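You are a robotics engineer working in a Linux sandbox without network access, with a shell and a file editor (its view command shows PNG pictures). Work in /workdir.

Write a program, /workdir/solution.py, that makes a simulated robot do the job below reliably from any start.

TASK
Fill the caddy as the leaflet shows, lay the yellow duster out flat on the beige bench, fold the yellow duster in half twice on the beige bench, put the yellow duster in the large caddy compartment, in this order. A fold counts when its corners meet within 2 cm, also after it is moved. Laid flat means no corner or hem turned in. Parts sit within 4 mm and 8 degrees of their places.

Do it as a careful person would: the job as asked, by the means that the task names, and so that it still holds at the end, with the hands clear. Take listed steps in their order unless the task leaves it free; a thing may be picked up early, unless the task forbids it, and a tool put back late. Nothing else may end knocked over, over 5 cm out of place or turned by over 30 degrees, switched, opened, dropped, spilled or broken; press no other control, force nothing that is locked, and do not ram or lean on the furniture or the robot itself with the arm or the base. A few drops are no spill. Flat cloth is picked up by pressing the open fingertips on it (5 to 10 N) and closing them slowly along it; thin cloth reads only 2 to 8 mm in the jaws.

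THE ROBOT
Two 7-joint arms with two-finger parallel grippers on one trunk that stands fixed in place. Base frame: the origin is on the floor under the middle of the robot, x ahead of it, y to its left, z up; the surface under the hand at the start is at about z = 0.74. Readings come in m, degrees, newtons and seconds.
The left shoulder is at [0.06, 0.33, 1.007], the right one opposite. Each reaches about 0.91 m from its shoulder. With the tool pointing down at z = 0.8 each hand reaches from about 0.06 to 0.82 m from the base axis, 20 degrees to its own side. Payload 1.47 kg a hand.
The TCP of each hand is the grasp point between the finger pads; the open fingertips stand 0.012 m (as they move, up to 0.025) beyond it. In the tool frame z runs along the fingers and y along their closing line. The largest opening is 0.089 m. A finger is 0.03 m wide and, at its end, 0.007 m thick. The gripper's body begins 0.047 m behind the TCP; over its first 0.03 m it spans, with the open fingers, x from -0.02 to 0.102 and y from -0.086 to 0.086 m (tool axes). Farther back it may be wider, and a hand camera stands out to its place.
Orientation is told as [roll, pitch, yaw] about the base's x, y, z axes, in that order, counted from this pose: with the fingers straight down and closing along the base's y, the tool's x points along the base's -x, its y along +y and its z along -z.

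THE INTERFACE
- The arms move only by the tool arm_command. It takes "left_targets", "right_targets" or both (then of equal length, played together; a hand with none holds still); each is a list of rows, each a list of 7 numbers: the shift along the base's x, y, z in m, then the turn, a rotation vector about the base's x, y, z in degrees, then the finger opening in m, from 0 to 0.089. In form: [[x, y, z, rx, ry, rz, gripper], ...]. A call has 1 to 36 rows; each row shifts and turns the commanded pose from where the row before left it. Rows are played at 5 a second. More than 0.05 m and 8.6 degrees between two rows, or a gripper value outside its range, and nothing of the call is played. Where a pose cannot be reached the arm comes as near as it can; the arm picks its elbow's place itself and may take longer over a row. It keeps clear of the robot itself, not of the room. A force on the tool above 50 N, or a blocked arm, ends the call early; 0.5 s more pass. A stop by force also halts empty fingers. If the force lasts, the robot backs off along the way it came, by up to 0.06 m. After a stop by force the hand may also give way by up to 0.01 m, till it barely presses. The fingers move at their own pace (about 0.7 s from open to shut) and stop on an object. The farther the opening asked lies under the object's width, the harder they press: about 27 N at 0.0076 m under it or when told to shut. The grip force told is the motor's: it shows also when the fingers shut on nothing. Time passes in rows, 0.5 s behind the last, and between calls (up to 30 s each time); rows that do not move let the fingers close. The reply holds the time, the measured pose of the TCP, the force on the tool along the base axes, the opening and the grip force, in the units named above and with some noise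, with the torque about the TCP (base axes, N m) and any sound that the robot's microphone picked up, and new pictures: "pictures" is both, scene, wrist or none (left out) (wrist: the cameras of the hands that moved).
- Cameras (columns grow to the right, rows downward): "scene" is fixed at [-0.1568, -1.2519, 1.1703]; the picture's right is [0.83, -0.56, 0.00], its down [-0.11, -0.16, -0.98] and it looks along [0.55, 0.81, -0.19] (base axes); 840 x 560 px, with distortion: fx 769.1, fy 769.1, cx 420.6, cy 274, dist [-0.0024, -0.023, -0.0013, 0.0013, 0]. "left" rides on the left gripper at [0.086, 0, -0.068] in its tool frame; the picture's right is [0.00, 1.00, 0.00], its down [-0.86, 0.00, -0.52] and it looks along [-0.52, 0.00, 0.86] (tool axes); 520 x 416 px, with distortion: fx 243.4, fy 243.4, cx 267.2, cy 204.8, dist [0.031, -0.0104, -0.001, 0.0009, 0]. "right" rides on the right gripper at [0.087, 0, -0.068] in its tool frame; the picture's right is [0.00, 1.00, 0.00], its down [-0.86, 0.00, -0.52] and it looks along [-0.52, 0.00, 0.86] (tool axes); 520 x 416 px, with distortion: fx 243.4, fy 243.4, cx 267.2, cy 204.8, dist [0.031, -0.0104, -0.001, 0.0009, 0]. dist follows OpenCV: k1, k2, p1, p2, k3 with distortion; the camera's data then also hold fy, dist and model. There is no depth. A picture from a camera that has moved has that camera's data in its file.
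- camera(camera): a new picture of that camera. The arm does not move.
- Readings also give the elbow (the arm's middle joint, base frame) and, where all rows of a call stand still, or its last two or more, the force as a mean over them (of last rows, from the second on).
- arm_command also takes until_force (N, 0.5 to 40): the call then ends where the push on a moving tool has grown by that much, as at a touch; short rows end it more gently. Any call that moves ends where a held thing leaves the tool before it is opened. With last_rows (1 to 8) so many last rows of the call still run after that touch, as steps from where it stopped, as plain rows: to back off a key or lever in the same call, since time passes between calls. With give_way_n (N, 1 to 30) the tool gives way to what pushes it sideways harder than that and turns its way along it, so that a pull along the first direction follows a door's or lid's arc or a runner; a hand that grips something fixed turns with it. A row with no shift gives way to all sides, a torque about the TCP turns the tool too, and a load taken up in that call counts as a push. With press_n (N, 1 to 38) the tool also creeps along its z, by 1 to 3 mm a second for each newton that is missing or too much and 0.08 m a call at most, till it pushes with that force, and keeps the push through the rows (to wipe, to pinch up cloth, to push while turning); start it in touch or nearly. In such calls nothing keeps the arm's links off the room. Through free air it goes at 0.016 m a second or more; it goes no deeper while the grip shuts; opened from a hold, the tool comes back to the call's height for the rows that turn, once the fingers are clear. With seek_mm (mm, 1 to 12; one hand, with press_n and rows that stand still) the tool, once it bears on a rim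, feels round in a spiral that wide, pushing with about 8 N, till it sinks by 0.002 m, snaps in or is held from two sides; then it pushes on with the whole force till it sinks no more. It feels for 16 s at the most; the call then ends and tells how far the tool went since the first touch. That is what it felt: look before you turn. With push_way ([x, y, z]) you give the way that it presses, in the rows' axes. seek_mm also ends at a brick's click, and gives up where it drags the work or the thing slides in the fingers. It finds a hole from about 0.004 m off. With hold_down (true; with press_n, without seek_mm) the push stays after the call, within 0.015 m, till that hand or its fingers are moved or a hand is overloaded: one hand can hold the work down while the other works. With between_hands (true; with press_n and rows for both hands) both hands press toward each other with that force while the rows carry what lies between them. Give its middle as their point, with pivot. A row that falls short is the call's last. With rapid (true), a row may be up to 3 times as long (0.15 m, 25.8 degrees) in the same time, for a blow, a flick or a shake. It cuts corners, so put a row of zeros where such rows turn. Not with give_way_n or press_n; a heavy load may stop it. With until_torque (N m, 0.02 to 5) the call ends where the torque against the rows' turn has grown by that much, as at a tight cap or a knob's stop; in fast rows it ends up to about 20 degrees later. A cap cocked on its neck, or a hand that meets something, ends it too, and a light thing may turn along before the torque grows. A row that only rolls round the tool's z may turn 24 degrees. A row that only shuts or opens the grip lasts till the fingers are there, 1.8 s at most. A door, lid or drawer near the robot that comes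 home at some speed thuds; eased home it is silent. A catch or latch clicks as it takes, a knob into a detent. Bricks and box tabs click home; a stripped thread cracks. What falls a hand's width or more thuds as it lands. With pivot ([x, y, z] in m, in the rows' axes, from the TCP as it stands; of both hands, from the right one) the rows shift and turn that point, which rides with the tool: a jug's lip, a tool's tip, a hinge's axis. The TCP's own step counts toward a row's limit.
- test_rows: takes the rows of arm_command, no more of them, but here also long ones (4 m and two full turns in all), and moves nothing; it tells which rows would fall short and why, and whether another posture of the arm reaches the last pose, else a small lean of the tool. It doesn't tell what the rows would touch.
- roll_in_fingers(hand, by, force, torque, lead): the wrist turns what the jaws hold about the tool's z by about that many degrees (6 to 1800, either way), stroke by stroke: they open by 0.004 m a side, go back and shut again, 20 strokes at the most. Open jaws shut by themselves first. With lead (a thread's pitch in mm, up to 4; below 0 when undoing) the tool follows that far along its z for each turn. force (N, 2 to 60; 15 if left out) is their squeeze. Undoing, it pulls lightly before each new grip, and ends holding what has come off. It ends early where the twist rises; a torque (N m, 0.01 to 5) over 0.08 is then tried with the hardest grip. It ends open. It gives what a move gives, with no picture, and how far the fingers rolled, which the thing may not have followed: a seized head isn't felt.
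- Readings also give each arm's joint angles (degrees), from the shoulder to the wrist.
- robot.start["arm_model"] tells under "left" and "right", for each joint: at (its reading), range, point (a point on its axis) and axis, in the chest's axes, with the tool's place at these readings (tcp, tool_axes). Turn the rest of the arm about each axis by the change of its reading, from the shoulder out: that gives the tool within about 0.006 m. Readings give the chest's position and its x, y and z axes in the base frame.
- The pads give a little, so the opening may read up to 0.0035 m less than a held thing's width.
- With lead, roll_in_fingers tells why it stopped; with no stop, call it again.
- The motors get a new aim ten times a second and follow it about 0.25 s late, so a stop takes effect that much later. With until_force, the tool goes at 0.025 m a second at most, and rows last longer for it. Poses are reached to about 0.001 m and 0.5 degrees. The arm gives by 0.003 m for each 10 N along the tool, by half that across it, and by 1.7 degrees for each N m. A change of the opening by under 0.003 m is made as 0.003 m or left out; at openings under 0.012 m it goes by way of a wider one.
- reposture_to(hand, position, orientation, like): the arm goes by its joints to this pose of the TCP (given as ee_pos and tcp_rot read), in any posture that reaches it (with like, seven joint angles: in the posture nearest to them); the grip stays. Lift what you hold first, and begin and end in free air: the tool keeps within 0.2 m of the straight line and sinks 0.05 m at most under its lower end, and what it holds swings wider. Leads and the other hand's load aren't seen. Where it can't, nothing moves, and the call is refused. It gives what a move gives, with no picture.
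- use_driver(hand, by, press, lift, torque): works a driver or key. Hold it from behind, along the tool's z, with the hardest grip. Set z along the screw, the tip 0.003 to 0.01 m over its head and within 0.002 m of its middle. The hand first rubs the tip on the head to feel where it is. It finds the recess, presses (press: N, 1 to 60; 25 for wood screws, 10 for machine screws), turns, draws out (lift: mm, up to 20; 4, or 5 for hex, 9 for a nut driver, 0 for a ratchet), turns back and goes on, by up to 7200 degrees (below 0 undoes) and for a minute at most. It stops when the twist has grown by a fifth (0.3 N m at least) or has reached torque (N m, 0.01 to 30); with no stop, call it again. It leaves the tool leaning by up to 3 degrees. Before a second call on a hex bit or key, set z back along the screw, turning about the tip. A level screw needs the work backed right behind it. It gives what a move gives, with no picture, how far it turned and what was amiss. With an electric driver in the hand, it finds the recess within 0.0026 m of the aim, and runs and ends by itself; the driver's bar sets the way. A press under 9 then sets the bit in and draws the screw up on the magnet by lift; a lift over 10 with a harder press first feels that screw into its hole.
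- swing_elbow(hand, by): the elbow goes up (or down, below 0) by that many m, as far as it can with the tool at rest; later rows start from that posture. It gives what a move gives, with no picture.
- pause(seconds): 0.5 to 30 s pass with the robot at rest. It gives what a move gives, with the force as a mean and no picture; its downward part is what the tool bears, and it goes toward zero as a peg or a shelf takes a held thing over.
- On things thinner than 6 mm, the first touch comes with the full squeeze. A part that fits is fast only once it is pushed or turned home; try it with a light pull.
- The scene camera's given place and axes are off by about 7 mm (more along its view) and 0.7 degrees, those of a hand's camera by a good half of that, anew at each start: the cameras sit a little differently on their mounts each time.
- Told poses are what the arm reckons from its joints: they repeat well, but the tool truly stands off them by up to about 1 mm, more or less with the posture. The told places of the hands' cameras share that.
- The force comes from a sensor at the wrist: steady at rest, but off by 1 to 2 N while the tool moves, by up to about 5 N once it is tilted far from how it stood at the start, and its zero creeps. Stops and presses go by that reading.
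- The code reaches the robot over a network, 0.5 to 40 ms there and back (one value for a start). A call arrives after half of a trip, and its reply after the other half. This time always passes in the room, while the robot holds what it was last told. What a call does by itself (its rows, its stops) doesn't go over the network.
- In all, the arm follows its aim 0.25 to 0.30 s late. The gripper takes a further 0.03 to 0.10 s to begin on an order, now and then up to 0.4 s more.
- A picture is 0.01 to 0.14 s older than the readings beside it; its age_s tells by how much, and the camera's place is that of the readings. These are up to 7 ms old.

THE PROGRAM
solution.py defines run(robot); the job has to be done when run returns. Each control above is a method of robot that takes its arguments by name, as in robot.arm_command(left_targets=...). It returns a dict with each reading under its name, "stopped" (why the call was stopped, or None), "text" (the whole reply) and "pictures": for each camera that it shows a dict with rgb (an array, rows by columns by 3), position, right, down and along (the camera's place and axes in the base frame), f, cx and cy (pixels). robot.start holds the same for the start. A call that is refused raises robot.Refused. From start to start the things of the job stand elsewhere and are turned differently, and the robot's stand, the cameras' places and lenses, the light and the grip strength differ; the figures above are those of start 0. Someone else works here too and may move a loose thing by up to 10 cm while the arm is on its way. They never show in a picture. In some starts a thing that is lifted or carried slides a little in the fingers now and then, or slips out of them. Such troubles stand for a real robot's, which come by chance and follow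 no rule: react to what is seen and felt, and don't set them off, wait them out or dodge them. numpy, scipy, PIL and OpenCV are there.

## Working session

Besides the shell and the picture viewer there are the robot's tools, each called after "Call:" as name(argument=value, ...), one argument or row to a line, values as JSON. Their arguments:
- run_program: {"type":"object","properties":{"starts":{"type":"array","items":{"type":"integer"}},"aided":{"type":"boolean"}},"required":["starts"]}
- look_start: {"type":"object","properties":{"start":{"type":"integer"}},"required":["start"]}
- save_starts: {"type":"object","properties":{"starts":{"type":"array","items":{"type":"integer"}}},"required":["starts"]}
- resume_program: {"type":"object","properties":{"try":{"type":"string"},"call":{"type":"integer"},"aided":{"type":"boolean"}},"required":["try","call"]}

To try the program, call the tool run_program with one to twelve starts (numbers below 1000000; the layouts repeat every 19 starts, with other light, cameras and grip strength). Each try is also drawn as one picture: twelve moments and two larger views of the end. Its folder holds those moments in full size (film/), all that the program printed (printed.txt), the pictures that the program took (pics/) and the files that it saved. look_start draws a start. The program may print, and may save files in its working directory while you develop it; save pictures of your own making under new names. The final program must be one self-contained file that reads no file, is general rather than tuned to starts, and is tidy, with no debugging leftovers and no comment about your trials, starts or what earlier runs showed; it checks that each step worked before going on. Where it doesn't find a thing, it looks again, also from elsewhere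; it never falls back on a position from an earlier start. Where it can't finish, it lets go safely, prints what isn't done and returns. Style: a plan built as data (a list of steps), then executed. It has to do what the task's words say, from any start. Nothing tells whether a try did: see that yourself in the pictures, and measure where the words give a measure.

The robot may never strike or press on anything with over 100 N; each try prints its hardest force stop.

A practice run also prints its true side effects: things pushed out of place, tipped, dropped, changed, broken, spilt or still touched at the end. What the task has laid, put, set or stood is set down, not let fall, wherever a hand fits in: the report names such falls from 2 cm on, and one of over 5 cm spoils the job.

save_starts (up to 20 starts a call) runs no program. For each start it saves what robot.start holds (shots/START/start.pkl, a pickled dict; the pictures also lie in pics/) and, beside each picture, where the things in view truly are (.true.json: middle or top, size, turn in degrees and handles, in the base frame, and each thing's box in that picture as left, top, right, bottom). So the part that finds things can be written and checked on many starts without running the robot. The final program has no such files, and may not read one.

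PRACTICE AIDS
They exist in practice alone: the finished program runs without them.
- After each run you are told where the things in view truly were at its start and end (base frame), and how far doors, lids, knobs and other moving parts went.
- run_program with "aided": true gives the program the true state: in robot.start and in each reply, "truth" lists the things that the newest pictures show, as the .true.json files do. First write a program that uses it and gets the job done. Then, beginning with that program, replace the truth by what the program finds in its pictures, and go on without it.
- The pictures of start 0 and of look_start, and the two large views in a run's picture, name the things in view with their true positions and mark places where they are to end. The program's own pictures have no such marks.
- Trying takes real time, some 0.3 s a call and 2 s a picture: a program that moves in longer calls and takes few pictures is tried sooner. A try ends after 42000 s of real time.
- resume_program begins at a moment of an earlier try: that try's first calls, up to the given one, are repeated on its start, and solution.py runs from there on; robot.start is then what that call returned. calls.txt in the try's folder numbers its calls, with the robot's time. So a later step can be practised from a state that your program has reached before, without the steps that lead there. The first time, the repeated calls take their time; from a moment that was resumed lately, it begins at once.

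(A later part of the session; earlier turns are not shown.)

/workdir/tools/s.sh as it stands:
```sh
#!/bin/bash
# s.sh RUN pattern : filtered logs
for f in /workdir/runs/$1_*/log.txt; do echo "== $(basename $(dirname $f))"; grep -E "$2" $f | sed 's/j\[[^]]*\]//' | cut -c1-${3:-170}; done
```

Call:
run_program(
  starts=[2,7,8,13,16,17,23,30],
  aided=true,
)

```text
start 2: the program ran to its end; ended at 200 s after 143 calls; force stops 0; side effects: none; picture: runs/023_start2/film.png
truly, at the start (base frame, m): caddy middle [0.67, 0.46, 0.765], turned -90.0 degrees; long divider middle [0.494, 0.46, 0.765], turned -90.0 degrees; short divider middle [0.529, 0.526, 0.765], turned -90.0 degrees; short divider middle [0.529, 0.394, 0.765], turned -90.0 degrees; glass spray bottle middle [0.426, 0.305, 0.816], turned 151.0 degrees; cream cleaner bottle middle [0.434, 0.617, 0.811], turned 155.0 degrees; pink sponge middle [0.424, 0.471, 0.77], turned -117.0 degrees; yellow duster middle [0.633, 0.038, 0.753], its own corners [[0.687, 0.105, 0.741], [0.752, 0.04, 0.741], [0.507, 0.006, 0.741], [0.592, 0.151, 0.741]], 39% lying open; beige bench top [0.68, -0.23, 0.74], turned -90.0 degrees; large caddy compartment top [0.67, 0.514, 0.743], turned -90.0 degrees
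truly, at the end (base frame, m): caddy middle [0.671, 0.46, 0.765], turned -90.0 degrees; long divider middle [0.671, 0.414, 0.766], turned 180.0 degrees; short divider middle [0.637, 0.359, 0.766], turned -90.0 degrees; short divider middle [0.705, 0.358, 0.766], turned -90.0 degrees; glass spray bottle middle [0.426, 0.305, 0.816], turned 151.0 degrees; cream cleaner bottle middle [0.434, 0.617, 0.811], turned 155.0 degrees; pink sponge middle [0.424, 0.471, 0.77], turned -117.0 degrees; yellow duster middle [0.633, 0.038, 0.753], its own corners [[0.687, 0.105, 0.741], [0.752, 0.04, 0.741], [0.507, 0.006, 0.741], [0.592, 0.151, 0.741]], 39% lying open; beige bench top [0.68, -0.23, 0.74], turned -90.0 degrees; large caddy compartment top [0.671, 0.514, 0.743], turned -90.0 degrees
TROUBLE lost sponge

start 7: the program ran to its end; ended at 285 s after 210 calls; force stops 0; side effects: none; picture: runs/023_start7/film.png
truly, at the start (base frame, m): caddy middle [0.65, 0.412, 0.765], turned -89.0 degrees; long divider middle [0.494, 0.36, 0.765], turned -90.0 degrees; short divider middle [0.529, 0.426, 0.765], turned -90.0 degrees; short divider middle [0.529, 0.294, 0.765], turned -90.0 degrees; glass spray bottle middle [0.388, 0.132, 0.816], turned 117.0 degrees; cream cleaner bottle middle [0.429, 0.312, 0.811], turned -50.0 degrees; pink sponge middle [0.425, 0.469, 0.77], turned -73.0 degrees; yellow duster middle [0.572, -0.124, 0.754], its own corners [[0.629, -0.032, 0.742], [0.684, -0.114, 0.741], [0.457, -0.185, 0.741], [0.489, -0.023, 0.741]], 42% lying open; beige bench top [0.68, -0.33, 0.74], turned -90.0 degrees; large caddy compartment top [0.649, 0.466, 0.743], turned -89.0 degrees
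truly, at the end (base frame, m): caddy middle [0.657, 0.414, 0.765], turned -88.0 degrees; long divider middle [0.658, 0.368, 0.766], turned -178.0 degrees; short divider middle [0.626, 0.312, 0.766], turned 92.0 degrees; short divider middle [0.694, 0.314, 0.766], turned -88.0 degrees; glass spray bottle middle [0.726, 0.316, 0.82], turned -88.0 degrees; cream cleaner bottle middle [0.662, 0.313, 0.815], turned -89.0 degrees; pink sponge middle [0.593, 0.312, 0.774], turned -89.0 degrees; yellow duster middle [0.572, -0.124, 0.754], its own corners [[0.629, -0.032, 0.742], [0.684, -0.114, 0.741], [0.457, -0.185, 0.741], [0.489, -0.023, 0.741]], 42% lying open; beige bench top [0.68, -0.33, 0.74], turned -90.0 degrees; large caddy compartment top [0.656, 0.468, 0.743], turned -88.0 degrees

start 8: the program ran to its end; ended at 114 s after 83 calls; force stops 0; side effects: none; picture: runs/023_start8/film.png
truly, at the start (base frame, m): caddy middle [0.72, 0.41, 0.765], turned -90.0 degrees; long divider middle [0.544, 0.41, 0.765], turned -90.0 degrees; short divider middle [0.579, 0.476, 0.765], turned -90.0 degrees; short divider middle [0.579, 0.344, 0.765], turned -90.0 degrees; glass spray bottle middle [0.494, 0.25, 0.816], turned 73.0 degrees; cream cleaner bottle middle [0.464, 0.323, 0.811], turned 174.0 degrees; pink sponge middle [0.468, 0.408, 0.77], turned -100.0 degrees; yellow duster middle [0.698, 0.001, 0.756], its own corners [[0.752, 0.065, 0.741], [0.795, -0.027, 0.741], [0.556, -0.037, 0.741], [0.717, 0.089, 0.741]], 32% lying open; beige bench top [0.73, -0.28, 0.74], turned -90.0 degrees; large caddy compartment top [0.72, 0.464, 0.743], turned -90.0 degrees
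truly, at the end (base frame, m): caddy middle [0.72, 0.409, 0.765], turned -90.0 degrees; long divider middle [0.72, 0.363, 0.766], turned -180.0 degrees; short divider middle [0.579, 0.476, 0.765], turned -90.0 degrees; short divider middle [0.722, 0.316, 0.745], turned 167.0 degrees; glass spray bottle middle [0.494, 0.25, 0.816], turned 73.0 degrees; cream cleaner bottle middle [0.464, 0.323, 0.811], turned 174.0 degrees; pink sponge middle [0.468, 0.408, 0.77], turned -100.0 degrees; yellow duster middle [0.698, 0.001, 0.756], its own corners [[0.752, 0.065, 0.741], [0.795, -0.027, 0.741], [0.556, -0.037, 0.741], [0.717, 0.089, 0.741]], 32% lying open; beige bench top [0.73, -0.28, 0.74], turned -90.0 degrees; large caddy compartment top [0.72, 0.463, 0.743], turned -90.0 degrees
TROUBLE lost far short divider

start 13: the program ran to its end; ended at 306 s after 211 calls; force stops 0; side effects: none; picture: runs/023_start13/film.png
truly, at the start (base frame, m): caddy middle [0.57, 0.46, 0.765], turned -90.0 degrees; long divider middle [0.394, 0.46, 0.765], turned -90.0 degrees; short divider middle [0.429, 0.526, 0.765], turned -90.0 degrees; short divider middle [0.429, 0.394, 0.765], turned -90.0 degrees; glass spray bottle middle [0.332, 0.344, 0.816], turned 164.0 degrees; cream cleaner bottle middle [0.338, 0.617, 0.811], turned -140.0 degrees; pink sponge middle [0.333, 0.425, 0.77], turned 161.0 degrees; yellow duster middle [0.463, 0.045, 0.755], its own corners [[0.538, 0.106, 0.746], [0.581, 0.005, 0.741], [0.338, 0.015, 0.741], [0.434, 0.155, 0.741]], 39% lying open; beige bench top [0.58, -0.23, 0.74], turned -90.0 degrees; large caddy compartment top [0.57, 0.514, 0.743], turned -90.0 degrees; leaflet middle [0.79, 0.447, 0.873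], turned -90.0 degrees
truly, at the end (base frame, m): caddy middle [0.57, 0.459, 0.765], turned -90.0 degrees; long divider middle [0.57, 0.413, 0.766], turned -180.0 degrees; short divider middle [0.536, 0.359, 0.766], turned -90.0 degrees; short divider middle [0.604, 0.358, 0.766], turned -90.0 degrees; glass spray bottle middle [0.638, 0.358, 0.82], turned -87.0 degrees; cream cleaner bottle middle [0.571, 0.362, 0.815], turned -92.0 degrees; pink sponge middle [0.502, 0.357, 0.774], turned -90.0 degrees; yellow duster middle [0.463, 0.045, 0.755], its own corners [[0.538, 0.106, 0.746], [0.581, 0.005, 0.741], [0.338, 0.015, 0.741], [0.434, 0.155, 0.741]], 39% lying open; beige bench top [0.58, -0.23, 0.74], turned -90.0 degrees; large caddy compartment top [0.57, 0.513, 0.743], turned -90.0 degrees

start 16: the program ran to its end; ended at 196 s after 138 calls; force stops 0; side effects: none; picture: runs/023_start16/film.png
truly, at the start (base frame, m): caddy middle [0.52, 0.51, 0.765], turned -90.0 degrees; long divider middle [0.344, 0.51, 0.765], turned -90.0 degrees; short divider middle [0.379, 0.576, 0.765], turned -90.0 degrees; short divider middle [0.379, 0.444, 0.765], turned -90.0 degrees; glass spray bottle middle [0.271, 0.252, 0.816], turned 86.0 degrees; cream cleaner bottle middle [0.278, 0.668, 0.811], turned -139.0 degrees; pink sponge middle [0.374, 0.703, 0.77], turned 97.0 degrees; yellow duster middle [0.469, 0.072, 0.756], its own corners [[0.544, 0.152, 0.741], [0.591, 0.053, 0.741], [0.354, 0.055, 0.743], [0.44, 0.182, 0.741]], 38% lying open; beige bench top [0.53, -0.18, 0.74], turned -90.0 degrees; large caddy compartment top [0.52, 0.564, 0.743], turned -90.0 degrees; leaflet middle [0.734, 0.51, 0.873], turned -90.0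 degrees
truly, at the end (base frame, m): caddy middle [0.519, 0.51, 0.765], turned -90.0 degrees; long divider middle [0.519, 0.464, 0.766], turned -180.0 degrees; short divider middle [0.485, 0.41, 0.766], turned -90.0 degrees; short divider middle [0.553, 0.41, 0.766], turned -90.0 degrees; glass spray bottle middle [0.271, 0.252, 0.816], turned 86.0 degrees; cream cleaner bottle middle [0.278, 0.668, 0.811], turned -139.0 degrees; pink sponge middle [0.366, 0.756, 0.77], turned -57.0 degrees; yellow duster middle [0.469, 0.072, 0.756], its own corners [[0.544, 0.152, 0.741], [0.591, 0.053, 0.741], [0.354, 0.055, 0.743], [0.44, 0.182, 0.741]], 38% lying open; beige bench top [0.53, -0.18, 0.74], turned -90.0 degrees; large caddy compartment top [0.519, 0.564, 0.743], turned -90.0 degrees
TROUBLE lost sponge

start 17: the program ran to its end; ended at 282 s after 209 calls; force stops 0; side effects: none; picture: runs/023_start17/film.png
truly, at the start (base frame, m): caddy middle [0.513, 0.381, 0.765], turned -91.0 degrees; long divider middle [0.344, 0.36, 0.765], turned -90.0 degrees; short divider middle [0.379, 0.426, 0.765], turned -90.0 degrees; short divider middle [0.379, 0.294, 0.765], turned -90.0 degrees; glass spray bottle middle [0.29, 0.2, 0.816], turned 93.0 degrees; cream cleaner bottle middle [0.282, 0.455, 0.811], turned 11.0 degrees; pink sponge middle [0.294, 0.306, 0.77], turned -90.0 degrees; yellow duster middle [0.421, -0.046, 0.754], its own corners [[0.487, 0.004, 0.741], [0.531, -0.067, 0.748], [0.316, -0.07, 0.741], [0.348, 0.083, 0.741]], 41% lying open; beige bench top [0.53, -0.33, 0.74], turned -90.0 degrees; large caddy compartment top [0.514, 0.435, 0.743], turned -91.0 degrees; leaflet middle [0.736, 0.365, 0.873], turned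 -90.0 degrees
truly, at the end (base frame, m): caddy middle [0.512, 0.379, 0.765], turned -91.0 degrees; long divider middle [0.512, 0.333, 0.766], turned 179.0 degrees; short divider middle [0.476, 0.278, 0.766], turned 89.0 degrees; short divider middle [0.545, 0.278, 0.766], turned -91.0 degrees; glass spray bottle middle [0.579, 0.276, 0.82], turned -90.0 degrees; cream cleaner bottle middle [0.512, 0.278, 0.815], turned -89.0 degrees; pink sponge middle [0.442, 0.279, 0.774], turned -91.0 degrees; yellow duster middle [0.421, -0.046, 0.754], its own corners [[0.487, 0.004, 0.741], [0.531, -0.067, 0.748], [0.316, -0.07, 0.741], [0.348, 0.083, 0.741]], 41% lying open; beige bench top [0.53, -0.33, 0.74], turned -90.0 degrees; large caddy compartment top [0.513, 0.433, 0.743], turned -91.0 degrees; leaflet middle [0.736, 0.365, 0.873], turned -90.0 degrees

start 23: the program ran to its end; ended at 294 s after 209 calls; force stops 0; side effects: none; picture: runs/023_start23/film.png
truly, at the start (base frame, m): caddy middle [0.615, 0.353, 0.765], turned -89.0 degrees; long divider middle [0.444, 0.36, 0.765], turned -90.0 degrees; short divider middle [0.479, 0.426, 0.765], turned -90.0 degrees; short divider middle [0.479, 0.294, 0.765], turned -90.0 degrees; glass spray bottle middle [0.37, 0.515, 0.816], turned 87.0 degrees; cream cleaner bottle middle [0.391, 0.382, 0.811], turned -74.0 degrees; pink sponge middle [0.375, 0.137, 0.77], turned 70.0 degrees; yellow duster middle [0.549, -0.036, 0.756], its own corners [[0.595, 0.041, 0.746], [0.668, -0.039, 0.741], [0.437, -0.073, 0.742], [0.49, 0.057, 0.741]], 34% lying open; beige bench top [0.63, -0.33, 0.74], turned -90.0 degrees; large caddy compartment top [0.614, 0.407, 0.743], turned -89.0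 degrees
truly, at the end (base frame, m): caddy middle [0.616, 0.353, 0.765], turned -89.0 degrees; long divider middle [0.617, 0.306, 0.766], turned 1.0 degrees; short divider middle [0.584, 0.251, 0.766], turned 91.0 degrees; short divider middle [0.652, 0.253, 0.766], turned -89.0 degrees; glass spray bottle middle [0.687, 0.254, 0.82], turned -88.0 degrees; cream cleaner bottle middle [0.621, 0.252, 0.815], turned -87.0 degrees; pink sponge middle [0.551, 0.249, 0.774], turned -89.0 degrees; yellow duster middle [0.549, -0.036, 0.756], its own corners [[0.595, 0.041, 0.746], [0.668, -0.039, 0.741], [0.437, -0.073, 0.742], [0.49, 0.057, 0.741]], 34% lying open; beige bench top [0.63, -0.33, 0.74], turned -90.0 degrees; large caddy compartment top [0.615, 0.407, 0.743], turned -89.0 degrees

start 30: the program ran to its end; ended at 146 s after 105 calls; force stops 0; side effects: kit long is still touched; picture: runs/023_start30/film.png
truly, at the start (base frame, m): caddy middle [0.62, 0.41, 0.765], turned -90.0 degrees; long divider middle [0.444, 0.41, 0.765], turned -90.0 degrees; short divider middle [0.479, 0.476, 0.765], turned -90.0 degrees; short divider middle [0.479, 0.344, 0.765], turned -90.0 degrees; glass spray bottle middle [0.387, 0.31, 0.816], turned -43.0 degrees; cream cleaner bottle middle [0.448, 0.591, 0.811], turned 69.0 degrees; pink sponge middle [0.396, 0.421, 0.77], turned -100.0 degrees; yellow duster middle [0.525, -0.057, 0.757], its own corners [[0.58, 0.012, 0.742], [0.641, -0.052, 0.743], [0.409, -0.121, 0.741], [0.492, 0.028, 0.752]], 37% lying open; beige bench top [0.63, -0.28, 0.74], turned -90.0 degrees; large caddy compartment top [0.62, 0.464, 0.743], turned -90.0 degrees; leaflet middle [0.834, 0.41, 0.873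], turned -90.0 degrees
truly, at the end (base frame, m): caddy middle [0.616, 0.409, 0.765], turned -91.0 degrees; long divider middle [0.614, 0.366, 0.818], turned -180.0 degrees; short divider middle [0.479, 0.476, 0.765], turned -90.0 degrees; short divider middle [0.479, 0.344, 0.765], turned -90.0 degrees; glass spray bottle middle [0.387, 0.31, 0.816], turned -43.0 degrees; cream cleaner bottle middle [0.448, 0.591, 0.811], turned 69.0 degrees; pink sponge middle [0.396, 0.421, 0.77], turned -100.0 degrees; yellow duster middle [0.525, -0.057, 0.757], its own corners [[0.58, 0.012, 0.742], [0.641, -0.052, 0.743], [0.409, -0.121, 0.741], [0.492, 0.028, 0.752]], 37% lying open; beige bench top [0.63, -0.28, 0.74], turned -90.0 degrees; large caddy compartment top [0.617, 0.463, 0.743], turned -91.0 degrees; leaflet middle [0.834, 0.41, 0.873], turned -90.0 degrees
TROUBLE blocked
```

```bash
cd /workdir; tools/s.sh 023 '^(HOVER.*(False|dz-[2-9]|dz-1[0-9]|tilt[1-9])|DOWN.*False|SITS|LOST|FOLLOW.*False|Trace|.*Error)|left the tool' 125 | grep -vE 'SITS.*divider True True'
```

```text
== 023_start13
SITS sponge True True (-0.6,-2.2,0.08) true (-0.2,-1.7,0.00)
SITS cream cleaner True True (0.5,3.0,0.93) true (1.0,3.3,-2.00)
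HOVER glass spray True (-0.2,-0.6,-0.06) TRUE (-0.2,-1.6,1.90) dz-0 tilt1
SITS glass spray True True (1.2,0.2,4.97) true (0.2,-0.7,3.00)
== 023_start16
DOWN long divider 0 0 0 False 0.0421 [-0.3  1.2] [-0.02, -0.13, 0.0]
HOVER far short divider True (0.1,-0.4,-0.01) TRUE (-0.5,-1.2,-0.00) dz-4 tilt0
  #119 174s/135 travel<fit l:[0.4076 0.6677 0.9822] [ -0.2  0.2 128.7] F[-0.5 -0.3 0.2] T[ 0.04 -0.08 -0.01] w0.0213  stopped
LOST sponge [0.4076 0.6677 0.9822] 0.0213 0.0
== 023_start17
DOWN long divider 0 0 0 False 0.0413 [0.4 0.2] [-0.02, 0.04, 0.02]
HOVER near short divider True (-0.4,0.6,0.01) TRUE (-0.5,1.4,0.10) dz-0 tilt1
SITS sponge True True (-0.3,-0.5,-0.16) true (-0.4,-0.9,0.00)
SITS cream cleaner True True (1.8,0.4,4.04) true (1.8,-0.7,2.00)
SITS glass spray True True (1.2,-0.3,1.93) true (1.0,-1.5,1.00)
== 023_start2
  #122 176s/137 grip<take<fit l:[0.424 0.4713 0.8015] [ -0.1  0.1 -116.8] F[-0.1 0.  0.4] T[-0.01 -0.01 -0.01] w0.0231  stopp
  #123 177s/138 take<fit l:[0.4237 0.4708 0.8314] [ -0.1  0.2 -116.8] F[0. 0.1 0.3] T[-0.03 0.  -0.01] w0.0213  stopped in ro
LOST sponge [0.4236 0.4707 0.9814] 0.0213 0.1
== 023_start23
SITS sponge True True (-0.1,-2.1,0.43) true (1.0,-2.5,0.00)
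SITS cream cleaner True True (3.7,0.6,4.67) true (3.2,-0.8,2.00)
SITS glass spray True True (2.0,1.1,0.79) true (1.5,0.1,1.00)
== 023_start30
HOVER long divider True (-3.9,0.5,0.06) TRUE (0.1,0.0,-0.60) dz-3 tilt2
DOWN long divider 0 0 0 False 0.0523 [-0.4 -0. ] [-0.08, 0.14, 0.02]
DOWN long divider 0.8 0 0 False 0.0526 [ 0.6 -0. ] [-0.02, 0.05, 0.01]
DOWN long divider -0.8 0 0 False 0.0522 [-0.3 -0.2] [-0.02, 0.09, 0.01]
DOWN long divider 0 0.7 0 False 0.0501 [0.2 1.5] [-0.03, 0.08, 0.01]
DOWN long divider 0 -0.7 0 False 0.0524 [ 0.2 -0.6] [-0.04, 0.02, 0.01]
DOWN long divider 1.6 0 0 False 0.0493 [ 1.5 -0.2] [-0.05, 0.02, 0.01]
DOWN long divider -1.6 0 0 False 0.0478 [-1.7  0. ] [-0.04, 0.14, 0.02]
DOWN long divider 0.6 0.8 0.3 False 0.0432 [0.5 1.2] [0.0, -0.04, 0.02]
DOWN long divider 0.6 0.8 -0.3 False 0.0431 [0.3 1.4] [-0.06, -0.04, 0.05]
DOWN long divider 0.6 -0.8 0.3 False 0.0434 [ 0.2 -1.4] [-0.02, -0.02, 0.0]
DOWN long divider 0.6 -0.8 -0.3 False 0.0429 [ 0.8 -0.3] [-0.03, -0.01, 0.0]
DOWN long divider -0.6 0.8 0.3 False 0.043 [-0.7  0.7] [-0.03, -0.03, 0.06]
DOWN long divider -0.6 0.8 -0.3 False 0.0432 [0.  1.1] [-0.02, -0.01, 0.04]
DOWN long divider -0.6 -0.8 0.3 False 0.0432 [-0.8 -1.1] [-0.04, -0.05, 0.01]
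DOWN long divider -0.6 -0.8 -0.3 False 0.0429 [-0.3 -0.5] [-0.02, -0.01, 0.02]
DOWN long divider 0 1.5 0 False 0.0429 [0.2 0.7] [-0.01, 0.01, 0.01]
DOWN long divider 0 -1.5 0 False 0.0483 [-0.4 -1.7] [0.01, 0.03, 0.0]
DOWN long divider 1.3 1.5 0 False 0.0466 [1.2 2. ] [-0.01, -0.02, -0.01]
DOWN long divider 1.3 -1.5 0 False 0.0483 [ 1.5 -1.6] [-0.04, 0.16, 0.01]
DOWN long divider -1.3 1.5 0 False 0.0485 [-1.6  1.4] [-0.01, 0.1, 0.02]
DOWN long divider -1.3 -1.5 0 False 0.0479 [-1. -2.] [-0.01, 0.2, 0.01]
== 023_start7
SITS sponge True True (0.1,-0.4,-0.02) true (0.3,0.6,-1.00)
HOVER cream cleaner True (-0.4,-0.2,0.10) TRUE (-0.0,-0.4,-0.90) dz0 tilt1
SITS cream cleaner True True (1.5,0.0,1.24) true (1.5,-0.8,-1.00)
HOVER glass spray True (-1.4,-1.0,0.16) TRUE (-0.7,0.2,1.30) dz1 tilt1
SITS glass spray True True (0.0,0.8,2.25) true (-2.3,-0.0,0.00)
== 023_start8
  #63 92s/74 travel<fit l:[0.725 0.3149 0.916 ] [ 0.  0.1 135.4] F[0.1 0.2 0.6] T[-0.04 0.01 -0.01] w0.0  heard: thud stopped
LOST far short divider [0.725  0.3149 0.916 ] 0.0 19.7
```

```bash
cd /workdir && ls && wc -l src/*.py dev/*.py tools/* && cat src/00_head.py
```

```text
dev
pics
runs
shots
solution.py
src
start0
tools
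viz
  155 src/00_head.py
  222 src/10_hands.py
   97 src/20_view.py
  192 src/30_things.py
   96 src/40_grips.py
  131 src/50_scene.py
  147 src/60_caddy.py
    9 dev/e.py
   31 dev/explore_base.py
   54 dev/wrap.py
  121 dev/x0.py
    3 tools/b.sh
    2 tools/last.sh
   18 tools/layouts.py
   26 tools/lib.py
   14 tools/montage.py
    3 tools/s.sh
   18 tools/shots.py
   22 tools/views.py
 1361 total
"""Fill a cleaning caddy, then spread, fold and stow a duster, with two arms and their hand cameras."""
import copy
import math
from dataclasses import dataclass, replace
from itertools import product

import cv2
import numpy as np
from scipy import ndimage
from scipy.optimize import least_squares
from scipy.spatial import cKDTree
from scipy.spatial.transform import Rotation

LEFT, RIGHT = HANDS = ("left", "right")
SHOULDER = {LEFT: np.array([0.06, 0.33, 1.007]), RIGHT: np.array([0.06, -0.33, 1.007])}
TOOL_DOWN = np.diag([-1.0, 1.0, -1.0])
CAMERA_IN_TOOL = np.array([0.086, 0.0, -0.068])
CAMERA_TILT = 31.0
OPEN = 0.089
UP = np.array([0.0, 0.0, 1.0])

BENCH = 0.74
CADDY_HALF = np.array([0.103, 0.153])
CADDY_FLOOR = BENCH + 0.003
CADDY_RIM = BENCH + 0.05
CLEAR = BENCH + 0.21


class Trouble(Exception):
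    """A step could not be done."""


# ---------------------------------------------------------------- geometry

def vec(*values):
    return np.array(values, float)


def at(point, z):
    return vec(point[0], point[1], z)


def heading(degrees):
    return vec(math.cos(math.radians(degrees)), math.sin(math.radians(degrees)), 0.0)


def bearing(vector):
    return math.degrees(math.atan2(vector[1], vector[0]))


def level(vector):
    """The horizontal unit vector along the given one."""
    return at(vector, 0.0) / max(math.hypot(vector[0], vector[1]), 1e-9)


def left_of(vector):
    return vec(-vector[1], vector[0], 0.0)


def norm(vector):
    return float(np.linalg.norm(vector))


def wrap(degrees, period=360.0):
    return (degrees + period / 2) % period - period / 2


def turn(vector):
    return Rotation.from_rotvec(vector, degrees=True).as_matrix()


def tool(yaw, pitch=0.0, roll=0.0):
    """The tool's axes; the camera is on the side opposite to the yaw's heading."""
    return Rotation.from_euler("xyz", [roll, pitch, yaw], degrees=True).as_matrix() @ TOOL_DOWN


def leaning(yaw, lean):
    return turn(at(lean, 0.0)) @ tool(yaw)


def yaw_and_lean(axes):
    back = -axes[:, 2]
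    lean = level(np.cross(UP, back)) * math.degrees(math.atan2(math.hypot(back[0], back[1]), back[2]))
    return bearing(-(turn(-lean) @ axes)[:, 0]), lean


def tip_length(opening):
    """How far the fingertips stand beyond the TCP."""
    return math.sqrt(0.055 ** 2 - (opening / 2 - 0.009) ** 2) - 0.030


def box(xs, ys, zs):
    return np.array([(x, y, z) for x in xs for y in ys for z in zs], float)


def rings(*profile, count=24):
    """Points on circles about the z axis, each given by its radius and its height over the bench."""
    return np.array([heading(angle) * radius + UP * (BENCH + height)
                     for radius, height in profile for angle in np.arange(count) * 360 / count])


def gripper_blocks(opening):
    """Blocks in the tool's frame that hold the pads, fingers, knuckles and links, the body, wrist and camera."""
    pad, finger, knuckle = opening / 2 + vec(0.007, 0.012, 0.032)
    link, tip = opening * 0.4 + 0.051, tip_length(opening)
    return np.array([[(-0.016, 0.016), (-pad, pad), (-0.02, tip)],
                     [(-0.016, 0.016), (-finger, finger), (-0.02, tip - 0.009)],
                     [(-0.016, 0.016), (-knuckle, knuckle), (-0.035, -0.01)],
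                     [(-0.016, 0.016), (-link, link), (-0.1, -0.03)],
                     [(-0.03, 0.03), (-0.054, 0.054), (-0.1, -0.045)],
                     [(-0.053, 0.04), (-0.05, 0.05), (-0.2, -0.085)],
                     [(0.03, 0.108), (-0.013, 0.013), (-0.125, -0.058)]])


def finger_parts(opening):
    """The corners, in the tool's frame, of what the hand's camera sees of both fingers."""
    parts = []
    for (xs, (_, outer), zs), inner in zip(gripper_blocks(opening), vec(0.5, 0.5, 0.5, 0.25) * opening):
        parts += [box(xs, (side * inner, side * outer), zs) for side in (-1, 1)]
    return parts


def gripper_gaps(place, axes, opening, points):
    """Each point's distance from the gripper."""
    blocks, local = gripper_blocks(opening), ((points - place) @ axes)[:, None]
    beyond = np.maximum(blocks[:, :, 0] - local, local - blocks[:, :, 1])
    return (np.linalg.norm(np.maximum(beyond, 0), axis=2) + np.minimum(beyond.max(2), 0)).min(1)


@dataclass
class Pose:
    """A place and a turn on the bench, or so much above it."""
    x: float
    y: float
    yaw: float
    lift: float = 0.0

    @property
    def centre(self):
        return vec(self.x, self.y, self.lift)

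    def world(self, points):
        return np.asarray(points, float) @ turn(UP * self.yaw).T + self.centre

    def local(self, points):
        return (np.asarray(points, float) - self.centre) @ turn(UP * self.yaw)

    def then(self, inner):
        """The pose on the bench of something given in this one's frame."""
        return Pose(*self.world(inner.centre)[:2], self.yaw + inner.yaw, self.lift + inner.lift)

    def sees(self, other):
        """The other pose in this one's frame."""
        x, y, lift = self.local(other.centre)
        return Pose(x, y, wrap(other.yaw - self.yaw), lift)
```

```bash
cd /workdir && cat src/10_hands.py src/20_view.py
```

```text
# ---------------------------------------------------------------- moving

class Arm:
    """The joints of one arm, to choose postures with the elbow upright and to foresee reach."""

    def __init__(self, hand, model, chest):
        self.hand = hand
        self.side = 1 if hand == LEFT else -1
        self.rest = np.array(model["at"], float)
        self.points = np.array([*model["point"], model["tcp"]], float) + chest
        self.spins = np.array(model["axis"], float)
        self.axes = np.array(model["tool_axes"], float).T

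    def outward(self, place):
        return bearing(place - SHOULDER[self.hand])

    def forward(self, joints):
        """The joints' places and the TCP, the joints' axes, and the tool's axes."""
        points, spins, axes = self.points.copy(), self.spins.copy(), np.eye(3)
        for k, own in enumerate(turn(self.spins * (joints - self.rest)[:, None])):
            spins[k] = axes @ self.spins[k]
            axes = axes @ own
            points[k + 1] = points[k] + axes @ (self.points[k + 1] - self.points[k])
        return points, spins, axes @ self.axes

    def solve(self, place, axes):
        """Joint angles for the pose, well within the joints' ends, or None."""
        out = self.outward(place - 0.25 * axes[:, 2])
        wrist = (yaw_and_lean(axes)[0] - out) % 360 - 180
        joints, free = vec(-self.side * out, 10, 0, 105, 0, 65, self.side * wrist), [0, 1, 3, 4, 5, 6]
        for _ in range(25):
            points, spins, now = self.forward(joints)
            error = np.concatenate([place - points[7], 0.3 * Rotation.from_matrix(axes @ now.T).as_rotvec()])
            if norm(error) < 1e-4:
                fine = joints[3] > 42 and joints[3] < 170 and joints[5] > 12 and abs(joints[6]) < 165
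                return joints if fine and abs(joints[4]) < 90 else None
            slopes = np.hstack([np.cross(spins, points[7] - points[:7]), 0.3 * spins])[free].T
            change = np.degrees(np.linalg.solve(slopes.T @ slopes + 2e-5 * np.eye(6), slopes.T @ error))
            joints[free] += change * min(1.0, 25 / np.abs(change).max())
        return None

    def leftmost(self, joints):
        """How far the housings of the elbow and the wrist stand out along y."""
        points, spins, _ = self.forward(joints)
        return max(points[k, 1] + length * spins[k, 1] + radius * math.sqrt(max(1 - spins[k, 1] ** 2, 0))
                   for k, length, radius in ((3, 0.13, 0.045), (5, 0.088, 0.035)))


@dataclass
class Aim:
    """A waypoint of one hand; what is left out stays as it is."""
    place: np.ndarray = None
    axes: np.ndarray = None
    opening: float = None


class Hands:
    """Both arms: their latest readings, their moves and their cameras."""

    def __init__(self, robot):
        self.robot = robot
        self.reading = robot.start
        self.arm = {hand: Arm(hand, robot.start["arm_model"][hand], robot.start["chest position"]) for hand in HANDS}
        self.aim = {hand: Aim(self.place(hand), self.axes(hand), OPEN) for hand in HANDS}
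        self.mount = {hand: np.zeros(6) for hand in HANDS}
        self.wall = SHOULDER[LEFT][1] + 0.2

    def place(self, hand):
        return np.array(self.reading[hand + "_ee_pos"], float)

    def axes(self, hand):
        roll, pitch, yaw = self.reading[hand + "_tcp_rot"]
        return tool(yaw, pitch, roll)

    def force(self, hand):
        return np.array(self.reading.get(hand + "_mean force", self.reading[hand + "_wrist_force"]), float)

    def width(self, hand):
        return self.reading[hand + "_grip_width"]

    def squeeze(self, hand):
        return self.reading[hand + "_grip_force"]

    def joints(self, hand):
        return np.array(self.reading[hand + "_joint angles"], float)

    def plan(self, paths, step, spin):
        """Rows along the waypoints. The wrist turns the way that keeps the camera from facing its shoulder."""
        rows, state = {hand: [] for hand in paths}, {}
        for hand in paths:
            yaw, lean = yaw_and_lean(self.aim[hand].axes)
            wound = self.arm[hand].outward(self.place(hand)) + 180 + self.arm[hand].side * self.joints(hand)[6]
            state[hand] = (self.aim[hand].place, wound + wrap(yaw - wound), lean, self.aim[hand].opening)
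        for aims in zip(*paths.values()):
            before, count = dict(state), 1
            for hand, aim in zip(paths, aims):
                place, yaw, lean, opening = state[hand]
                place = place if aim.place is None else aim.place
                if aim.axes is not None:
                    (yaw, lean), out = yaw_and_lean(aim.axes), self.arm[hand].outward(place)
                    yaw = out + (yaw - out) % 360
                state[hand] = (place, yaw, lean, opening if aim.opening is None else aim.opening)
                angle = math.hypot(yaw - before[hand][1], norm(lean - before[hand][2]))
                count = max(count, math.ceil(max(norm(place - before[hand][0]) / step, angle / spin) - 1e-6))
            for hand in paths:
                (start, yaw0, lean0, _), (place, yaw, lean, opening) = before[hand], state[hand]
                stages = [leaning(yaw0 + (yaw - yaw0) * k, lean0 + (lean - lean0) * k)
                          for k in np.linspace(0, 1, count + 1)]
                for last, following in zip(stages, stages[1:]):
                    twist = Rotation.from_matrix(following @ last.T).as_rotvec(degrees=True)
                    rows[hand].append([float(value) for value in (*(place - start) / count, *twist, opening)])
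        return rows

    def note_aim(self, hand, place, axes, opening):
        """Keeps track of the commanded pose, from which rows count; the readings take out its drift."""
        shift, twist = self.place(hand) - place, Rotation.from_matrix(self.axes(hand) @ axes.T).as_rotvec(degrees=True)
        trust = 1.0 if norm(shift) > 0.002 or norm(twist) > 1.0 else 0.3
        self.aim[hand] = Aim(place + trust * shift, turn(trust * twist) @ axes, opening)

    def play(self, rows, **options):
        """Plays the rows; tells whether all of them were played."""
        for first in range(0, len(next(iter(rows.values()))), 36):
            parts = {hand: its_rows[first:first + 36] for hand, its_rows in rows.items()}
            self.reading = self.robot.arm_command(**{hand + "_targets": parts[hand] for hand in parts}, **options)
            for hand, part in parts.items():
                passed = [(self.aim[hand].place, self.aim[hand].axes)]
                for row in np.repeat(part, 10, 0) / 10:
                    passed.append((passed[-1][0] + row[:3], turn(row[3:6]) @ passed[-1][1]))
                if self.reading["stopped"]:
                    passed.sort(key=lambda pose: -norm(pose[0] - self.place(hand)))
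                self.note_aim(hand, *passed[-1], part[-1][6])
            if self.reading["stopped"] or "out of reach" in self.reading["text"]:
                return False
        return True

    def move(self, paths, step=0.04, spin=8.0, **options):
        return self.play(self.plan(paths, step, spin), **options)

    def go(self, hand, *aims, **options):
        return self.move({hand: aims}, **options)

    def shift(self, hand, offset, **options):
        return self.go(hand, Aim(self.aim[hand].place + offset), **options)

    def wait(self, hands, rows=2):
        return self.move({hand: [Aim()] * rows for hand in hands})

    def grip(self, hands, opening, rows=3):
        return self.move({hand: [Aim(opening=opening)] * rows for hand in hands})

    def wall_gap(self, hand, joints, opening):
        points, _, axes = self.arm[hand].forward(joints)
        corners = np.concatenate([box(*block) for block in gripper_blocks(opening)]) @ axes.T + points[7]
        return self.wall - max(self.arm[hand].leftmost(joints), corners[:, 1].max())

    def posture(self, hand, place, axes, opening=OPEN):
        """Joint angles for the pose that keep the arm off the side wall, or None."""
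        joints = self.arm[hand].solve(place, axes)
        return joints if joints is not None and self.wall_gap(hand, joints, opening) > 0 else None

    def route(self, hand, start, goal, opening):
        """The postures to pass between two; near the side wall the arm first swings away from it."""
        for swing in range(0, 50, 5):
            legs = [joints + vec(swing, 0, 0, 0, 0, 0, 0) for joints in (start, goal)]
            if all(self.wall_gap(hand, between, opening) > 0 for between in np.linspace(*legs, 14)[1:-1]):
                break
        return [start, *legs, goal] if swing else [start, goal]

    def travel(self, hand, place, axes):
        """A long way through free air, by the joints; tells whether nothing stopped it."""
        goal = self.arm[hand].solve(place, axes)
        if goal is None:
            raise Trouble(f"the {hand} hand cannot reach {np.round(place, 2)}")
        for joints in self.route(hand, self.joints(hand), goal, self.aim[hand].opening)[1:]:
            points, _, its_axes = self.arm[hand].forward(joints)
            angles = Rotation.from_matrix(its_axes @ TOOL_DOWN).as_euler("xyz", degrees=True)
            try:
                self.reading = self.robot.reposture_to(hand=hand, position=points[7].tolist(),
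                                                       orientation=angles.tolist(), like=joints.tolist())
                self.note_aim(hand, points[7], its_axes, self.aim[hand].opening)
            except self.robot.Refused:
                self.go(hand, Aim(points[7], its_axes))
            if self.reading["stopped"]:
                return False
        return True

    def rise(self, hand, z=CLEAR):
        """Goes up to the height; where the arm is too short for that, it draws in on the way."""
        place, path = self.aim[hand].place, []
        for height in np.arange(z, place[2] + 0.004, -0.03)[::-1]:
            for _ in range(3):
                if self.arm[hand].solve(at(place, height), self.axes(hand)) is None and norm(place[:2]) > 0.6:
                    place = place + 0.01 * level(SHOULDER[hand] - place)
            path.append(Aim(at(place, height)))
        return not path or self.go(hand, *path)

    def park(self, hand):
        self.rise(hand)
        self.travel(hand, SHOULDER[hand] + vec(0.33, 0.0, 0.05), tool(180.0))

    def look(self, hand):
        fingers = [part @ self.axes(hand).T + self.place(hand) for part in finger_parts(self.width(hand))]
        return View(self.robot.camera(camera=hand)["pictures"][hand], self.mount[hand], fingers)

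    def look_from(self, hand, place, axes):
        """A picture taken at rest with the tool at that pose."""
        self.rise(hand)
        self.travel(hand, place, axes)
        self.wait([hand], 1)
        return self.look(hand)

    def look_at(self, hand, target, yaw, slant, distance):
        """A picture of the target along about that heading and that far from straight down; None if out of reach."""
        for change, less in product((0, 15, -15, 30, -30), (0, 8)):
            sight = heading(yaw + change) * math.sin(math.radians(slant - less)) - UP * math.cos(math.radians(slant - less))
            axes = tool(yaw + change, max(CAMERA_TILT - 8 - slant, 0))
            place = target - distance * sight - axes @ CAMERA_IN_TOOL
            place = place - sight * max(CLEAR - place[2], 0) / -sight[2]
            if self.posture(hand, place, axes) is not None:
                return self.look_from(hand, place, axes)
        return None

# ---------------------------------------------------------------- pictures

class View:
    """A hand camera's picture; `mount` corrects the camera's told place (3 in m) and axes (3 in degrees)."""

    def __init__(self, picture, mount, fingers):
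        self.picture = picture
        self.mount = mount
        self.rgb = np.asarray(picture["rgb"], np.float32)
        self.focal = vec(picture["f"], picture.get("fy", picture["f"]))
        self.middle = vec(picture["cx"], picture["cy"])
        self.dist = np.asarray(picture.get("dist", np.zeros(5)), float)
        self.size = vec(self.rgb.shape[1], self.rgb.shape[0])
        self.smooth = cv2.GaussianBlur(self.rgb, (0, 0), 0.8)
        self.light = self.smooth.mean(2)
        self.fingers = fingers
        self.blank([])

    def frame(self, mount=None):
        mount = self.mount if mount is None else mount
        axes = np.column_stack([self.picture[key] for key in ("right", "down", "along")])
        return self.picture["position"] + axes @ mount[:3], axes @ turn(mount[3:])

    @property
    def eye(self):
        return self.frame()[0]

    def project(self, points, mount=None):
        eye, axes = self.frame(mount)
        seen = (np.asarray(points) - eye) @ axes
        depth = np.maximum(seen[..., 2], 1e-3)
        x, y = np.clip(seen[..., 0] / depth, -2, 2), np.clip(seen[..., 1] / depth, -2, 2)
        k1, k2, p1, p2, k3 = self.dist
        r2 = np.minimum(x * x + y * y, 3.0)
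        gain = 1 + r2 * (k1 + r2 * (k2 + r2 * k3))
        bent = np.stack([x * gain + 2 * p1 * x * y + p2 * (r2 + 2 * x * x),
                         y * gain + 2 * p2 * x * y + p1 * (r2 + 2 * y * y)], -1)
        return bent * self.focal + self.middle

    def rays(self, pixels):
        matrix = np.array([[self.focal[0], 0, self.middle[0]], [0, self.focal[1], self.middle[1]], [0, 0, 1]])
        flat = cv2.undistortPoints(np.asarray(pixels, float).reshape(-1, 1, 2), matrix, self.dist)[:, 0]
        return np.column_stack([flat, np.ones(len(flat))]) @ self.frame()[1].T

    def on_level(self, pixels, z):
        rays, eye = self.rays(pixels), self.eye
        return eye + rays * ((z - eye[2]) / np.minimum(rays[:, 2], -1e-3))[:, None]

    def silhouette(self, bodies, margin):
        """The pixels that the bodies, each given by its points, cover or come near."""
        image = np.zeros(self.light.shape, np.uint8)
        for points in bodies:
            hull = cv2.convexHull(np.rint(self.project(points)).astype(np.int32))
            cv2.fillConvexPoly(image, hull, 1)
            cv2.polylines(image, [hull], True, 1, 2 * margin)
        return image > 0

    def blank(self, bodies):
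        """Marks the gripper and the bodies as hiding what lies behind them."""
        self.clear = ~(self.silhouette(self.fingers, 7) | self.silhouette(bodies, 3))
        self.clear[int(0.89 * self.size[1]):] = False
        return self

    def without(self, bodies):
        return copy.copy(self).blank(bodies)

    def shows(self, pixels):
        """Which pixels lie in the picture, off the gripper and off what is blanked out."""
        return np.all((pixels >= 1) & (pixels <= self.size - 2), -1) & (self.sample(self.clear, pixels) > 0.5)

    def share(self, colour):
        """For each pixel, from 0 to 1, how surely it has the colour."""
        return np.clip((self.smooth @ colour / (self.light + 12) - 0.1) / 0.14, 0, 1)

    def sample(self, image, pixels):
        flat = np.asarray(pixels, np.float32).reshape(-1, 2)
        padded = np.concatenate([flat, np.zeros((-len(flat) % 1000, 2), np.float32)]).reshape(-1, 1000, 2)
        values = cv2.remap(np.asarray(image, np.float32), padded, None, cv2.INTER_LINEAR)
        return values.reshape(-1, *image.shape[2:])[:len(flat)].reshape(*pixels.shape[:-1], *image.shape[2:])


def grid(centre, half, step, z):
    """Points on a level, indexed by x, then y."""
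    xs = centre[0] + np.arange(-round(half[0] / step), round(half[0] / step) + 1) * step
    ys = centre[1] + np.arange(-round(half[1] / step), round(half[1] / step) + 1) * step
    x, y = np.meshgrid(xs, ys, indexing="ij")
    return np.stack([x, y, np.full_like(x, z)], -1)


def peak(profiles):
    """Where each row of values is highest, between the samples, and how high."""
    rows = np.arange(len(profiles))
    best = np.clip(np.argmax(profiles, 1), 1, profiles.shape[1] - 2)
    low, top, high = (profiles[rows, best + k] for k in (-1, 0, 1))
    return best + np.clip((low - high) / np.minimum(2 * (low + high - 2 * top), -1e-6), -1, 1), top
```

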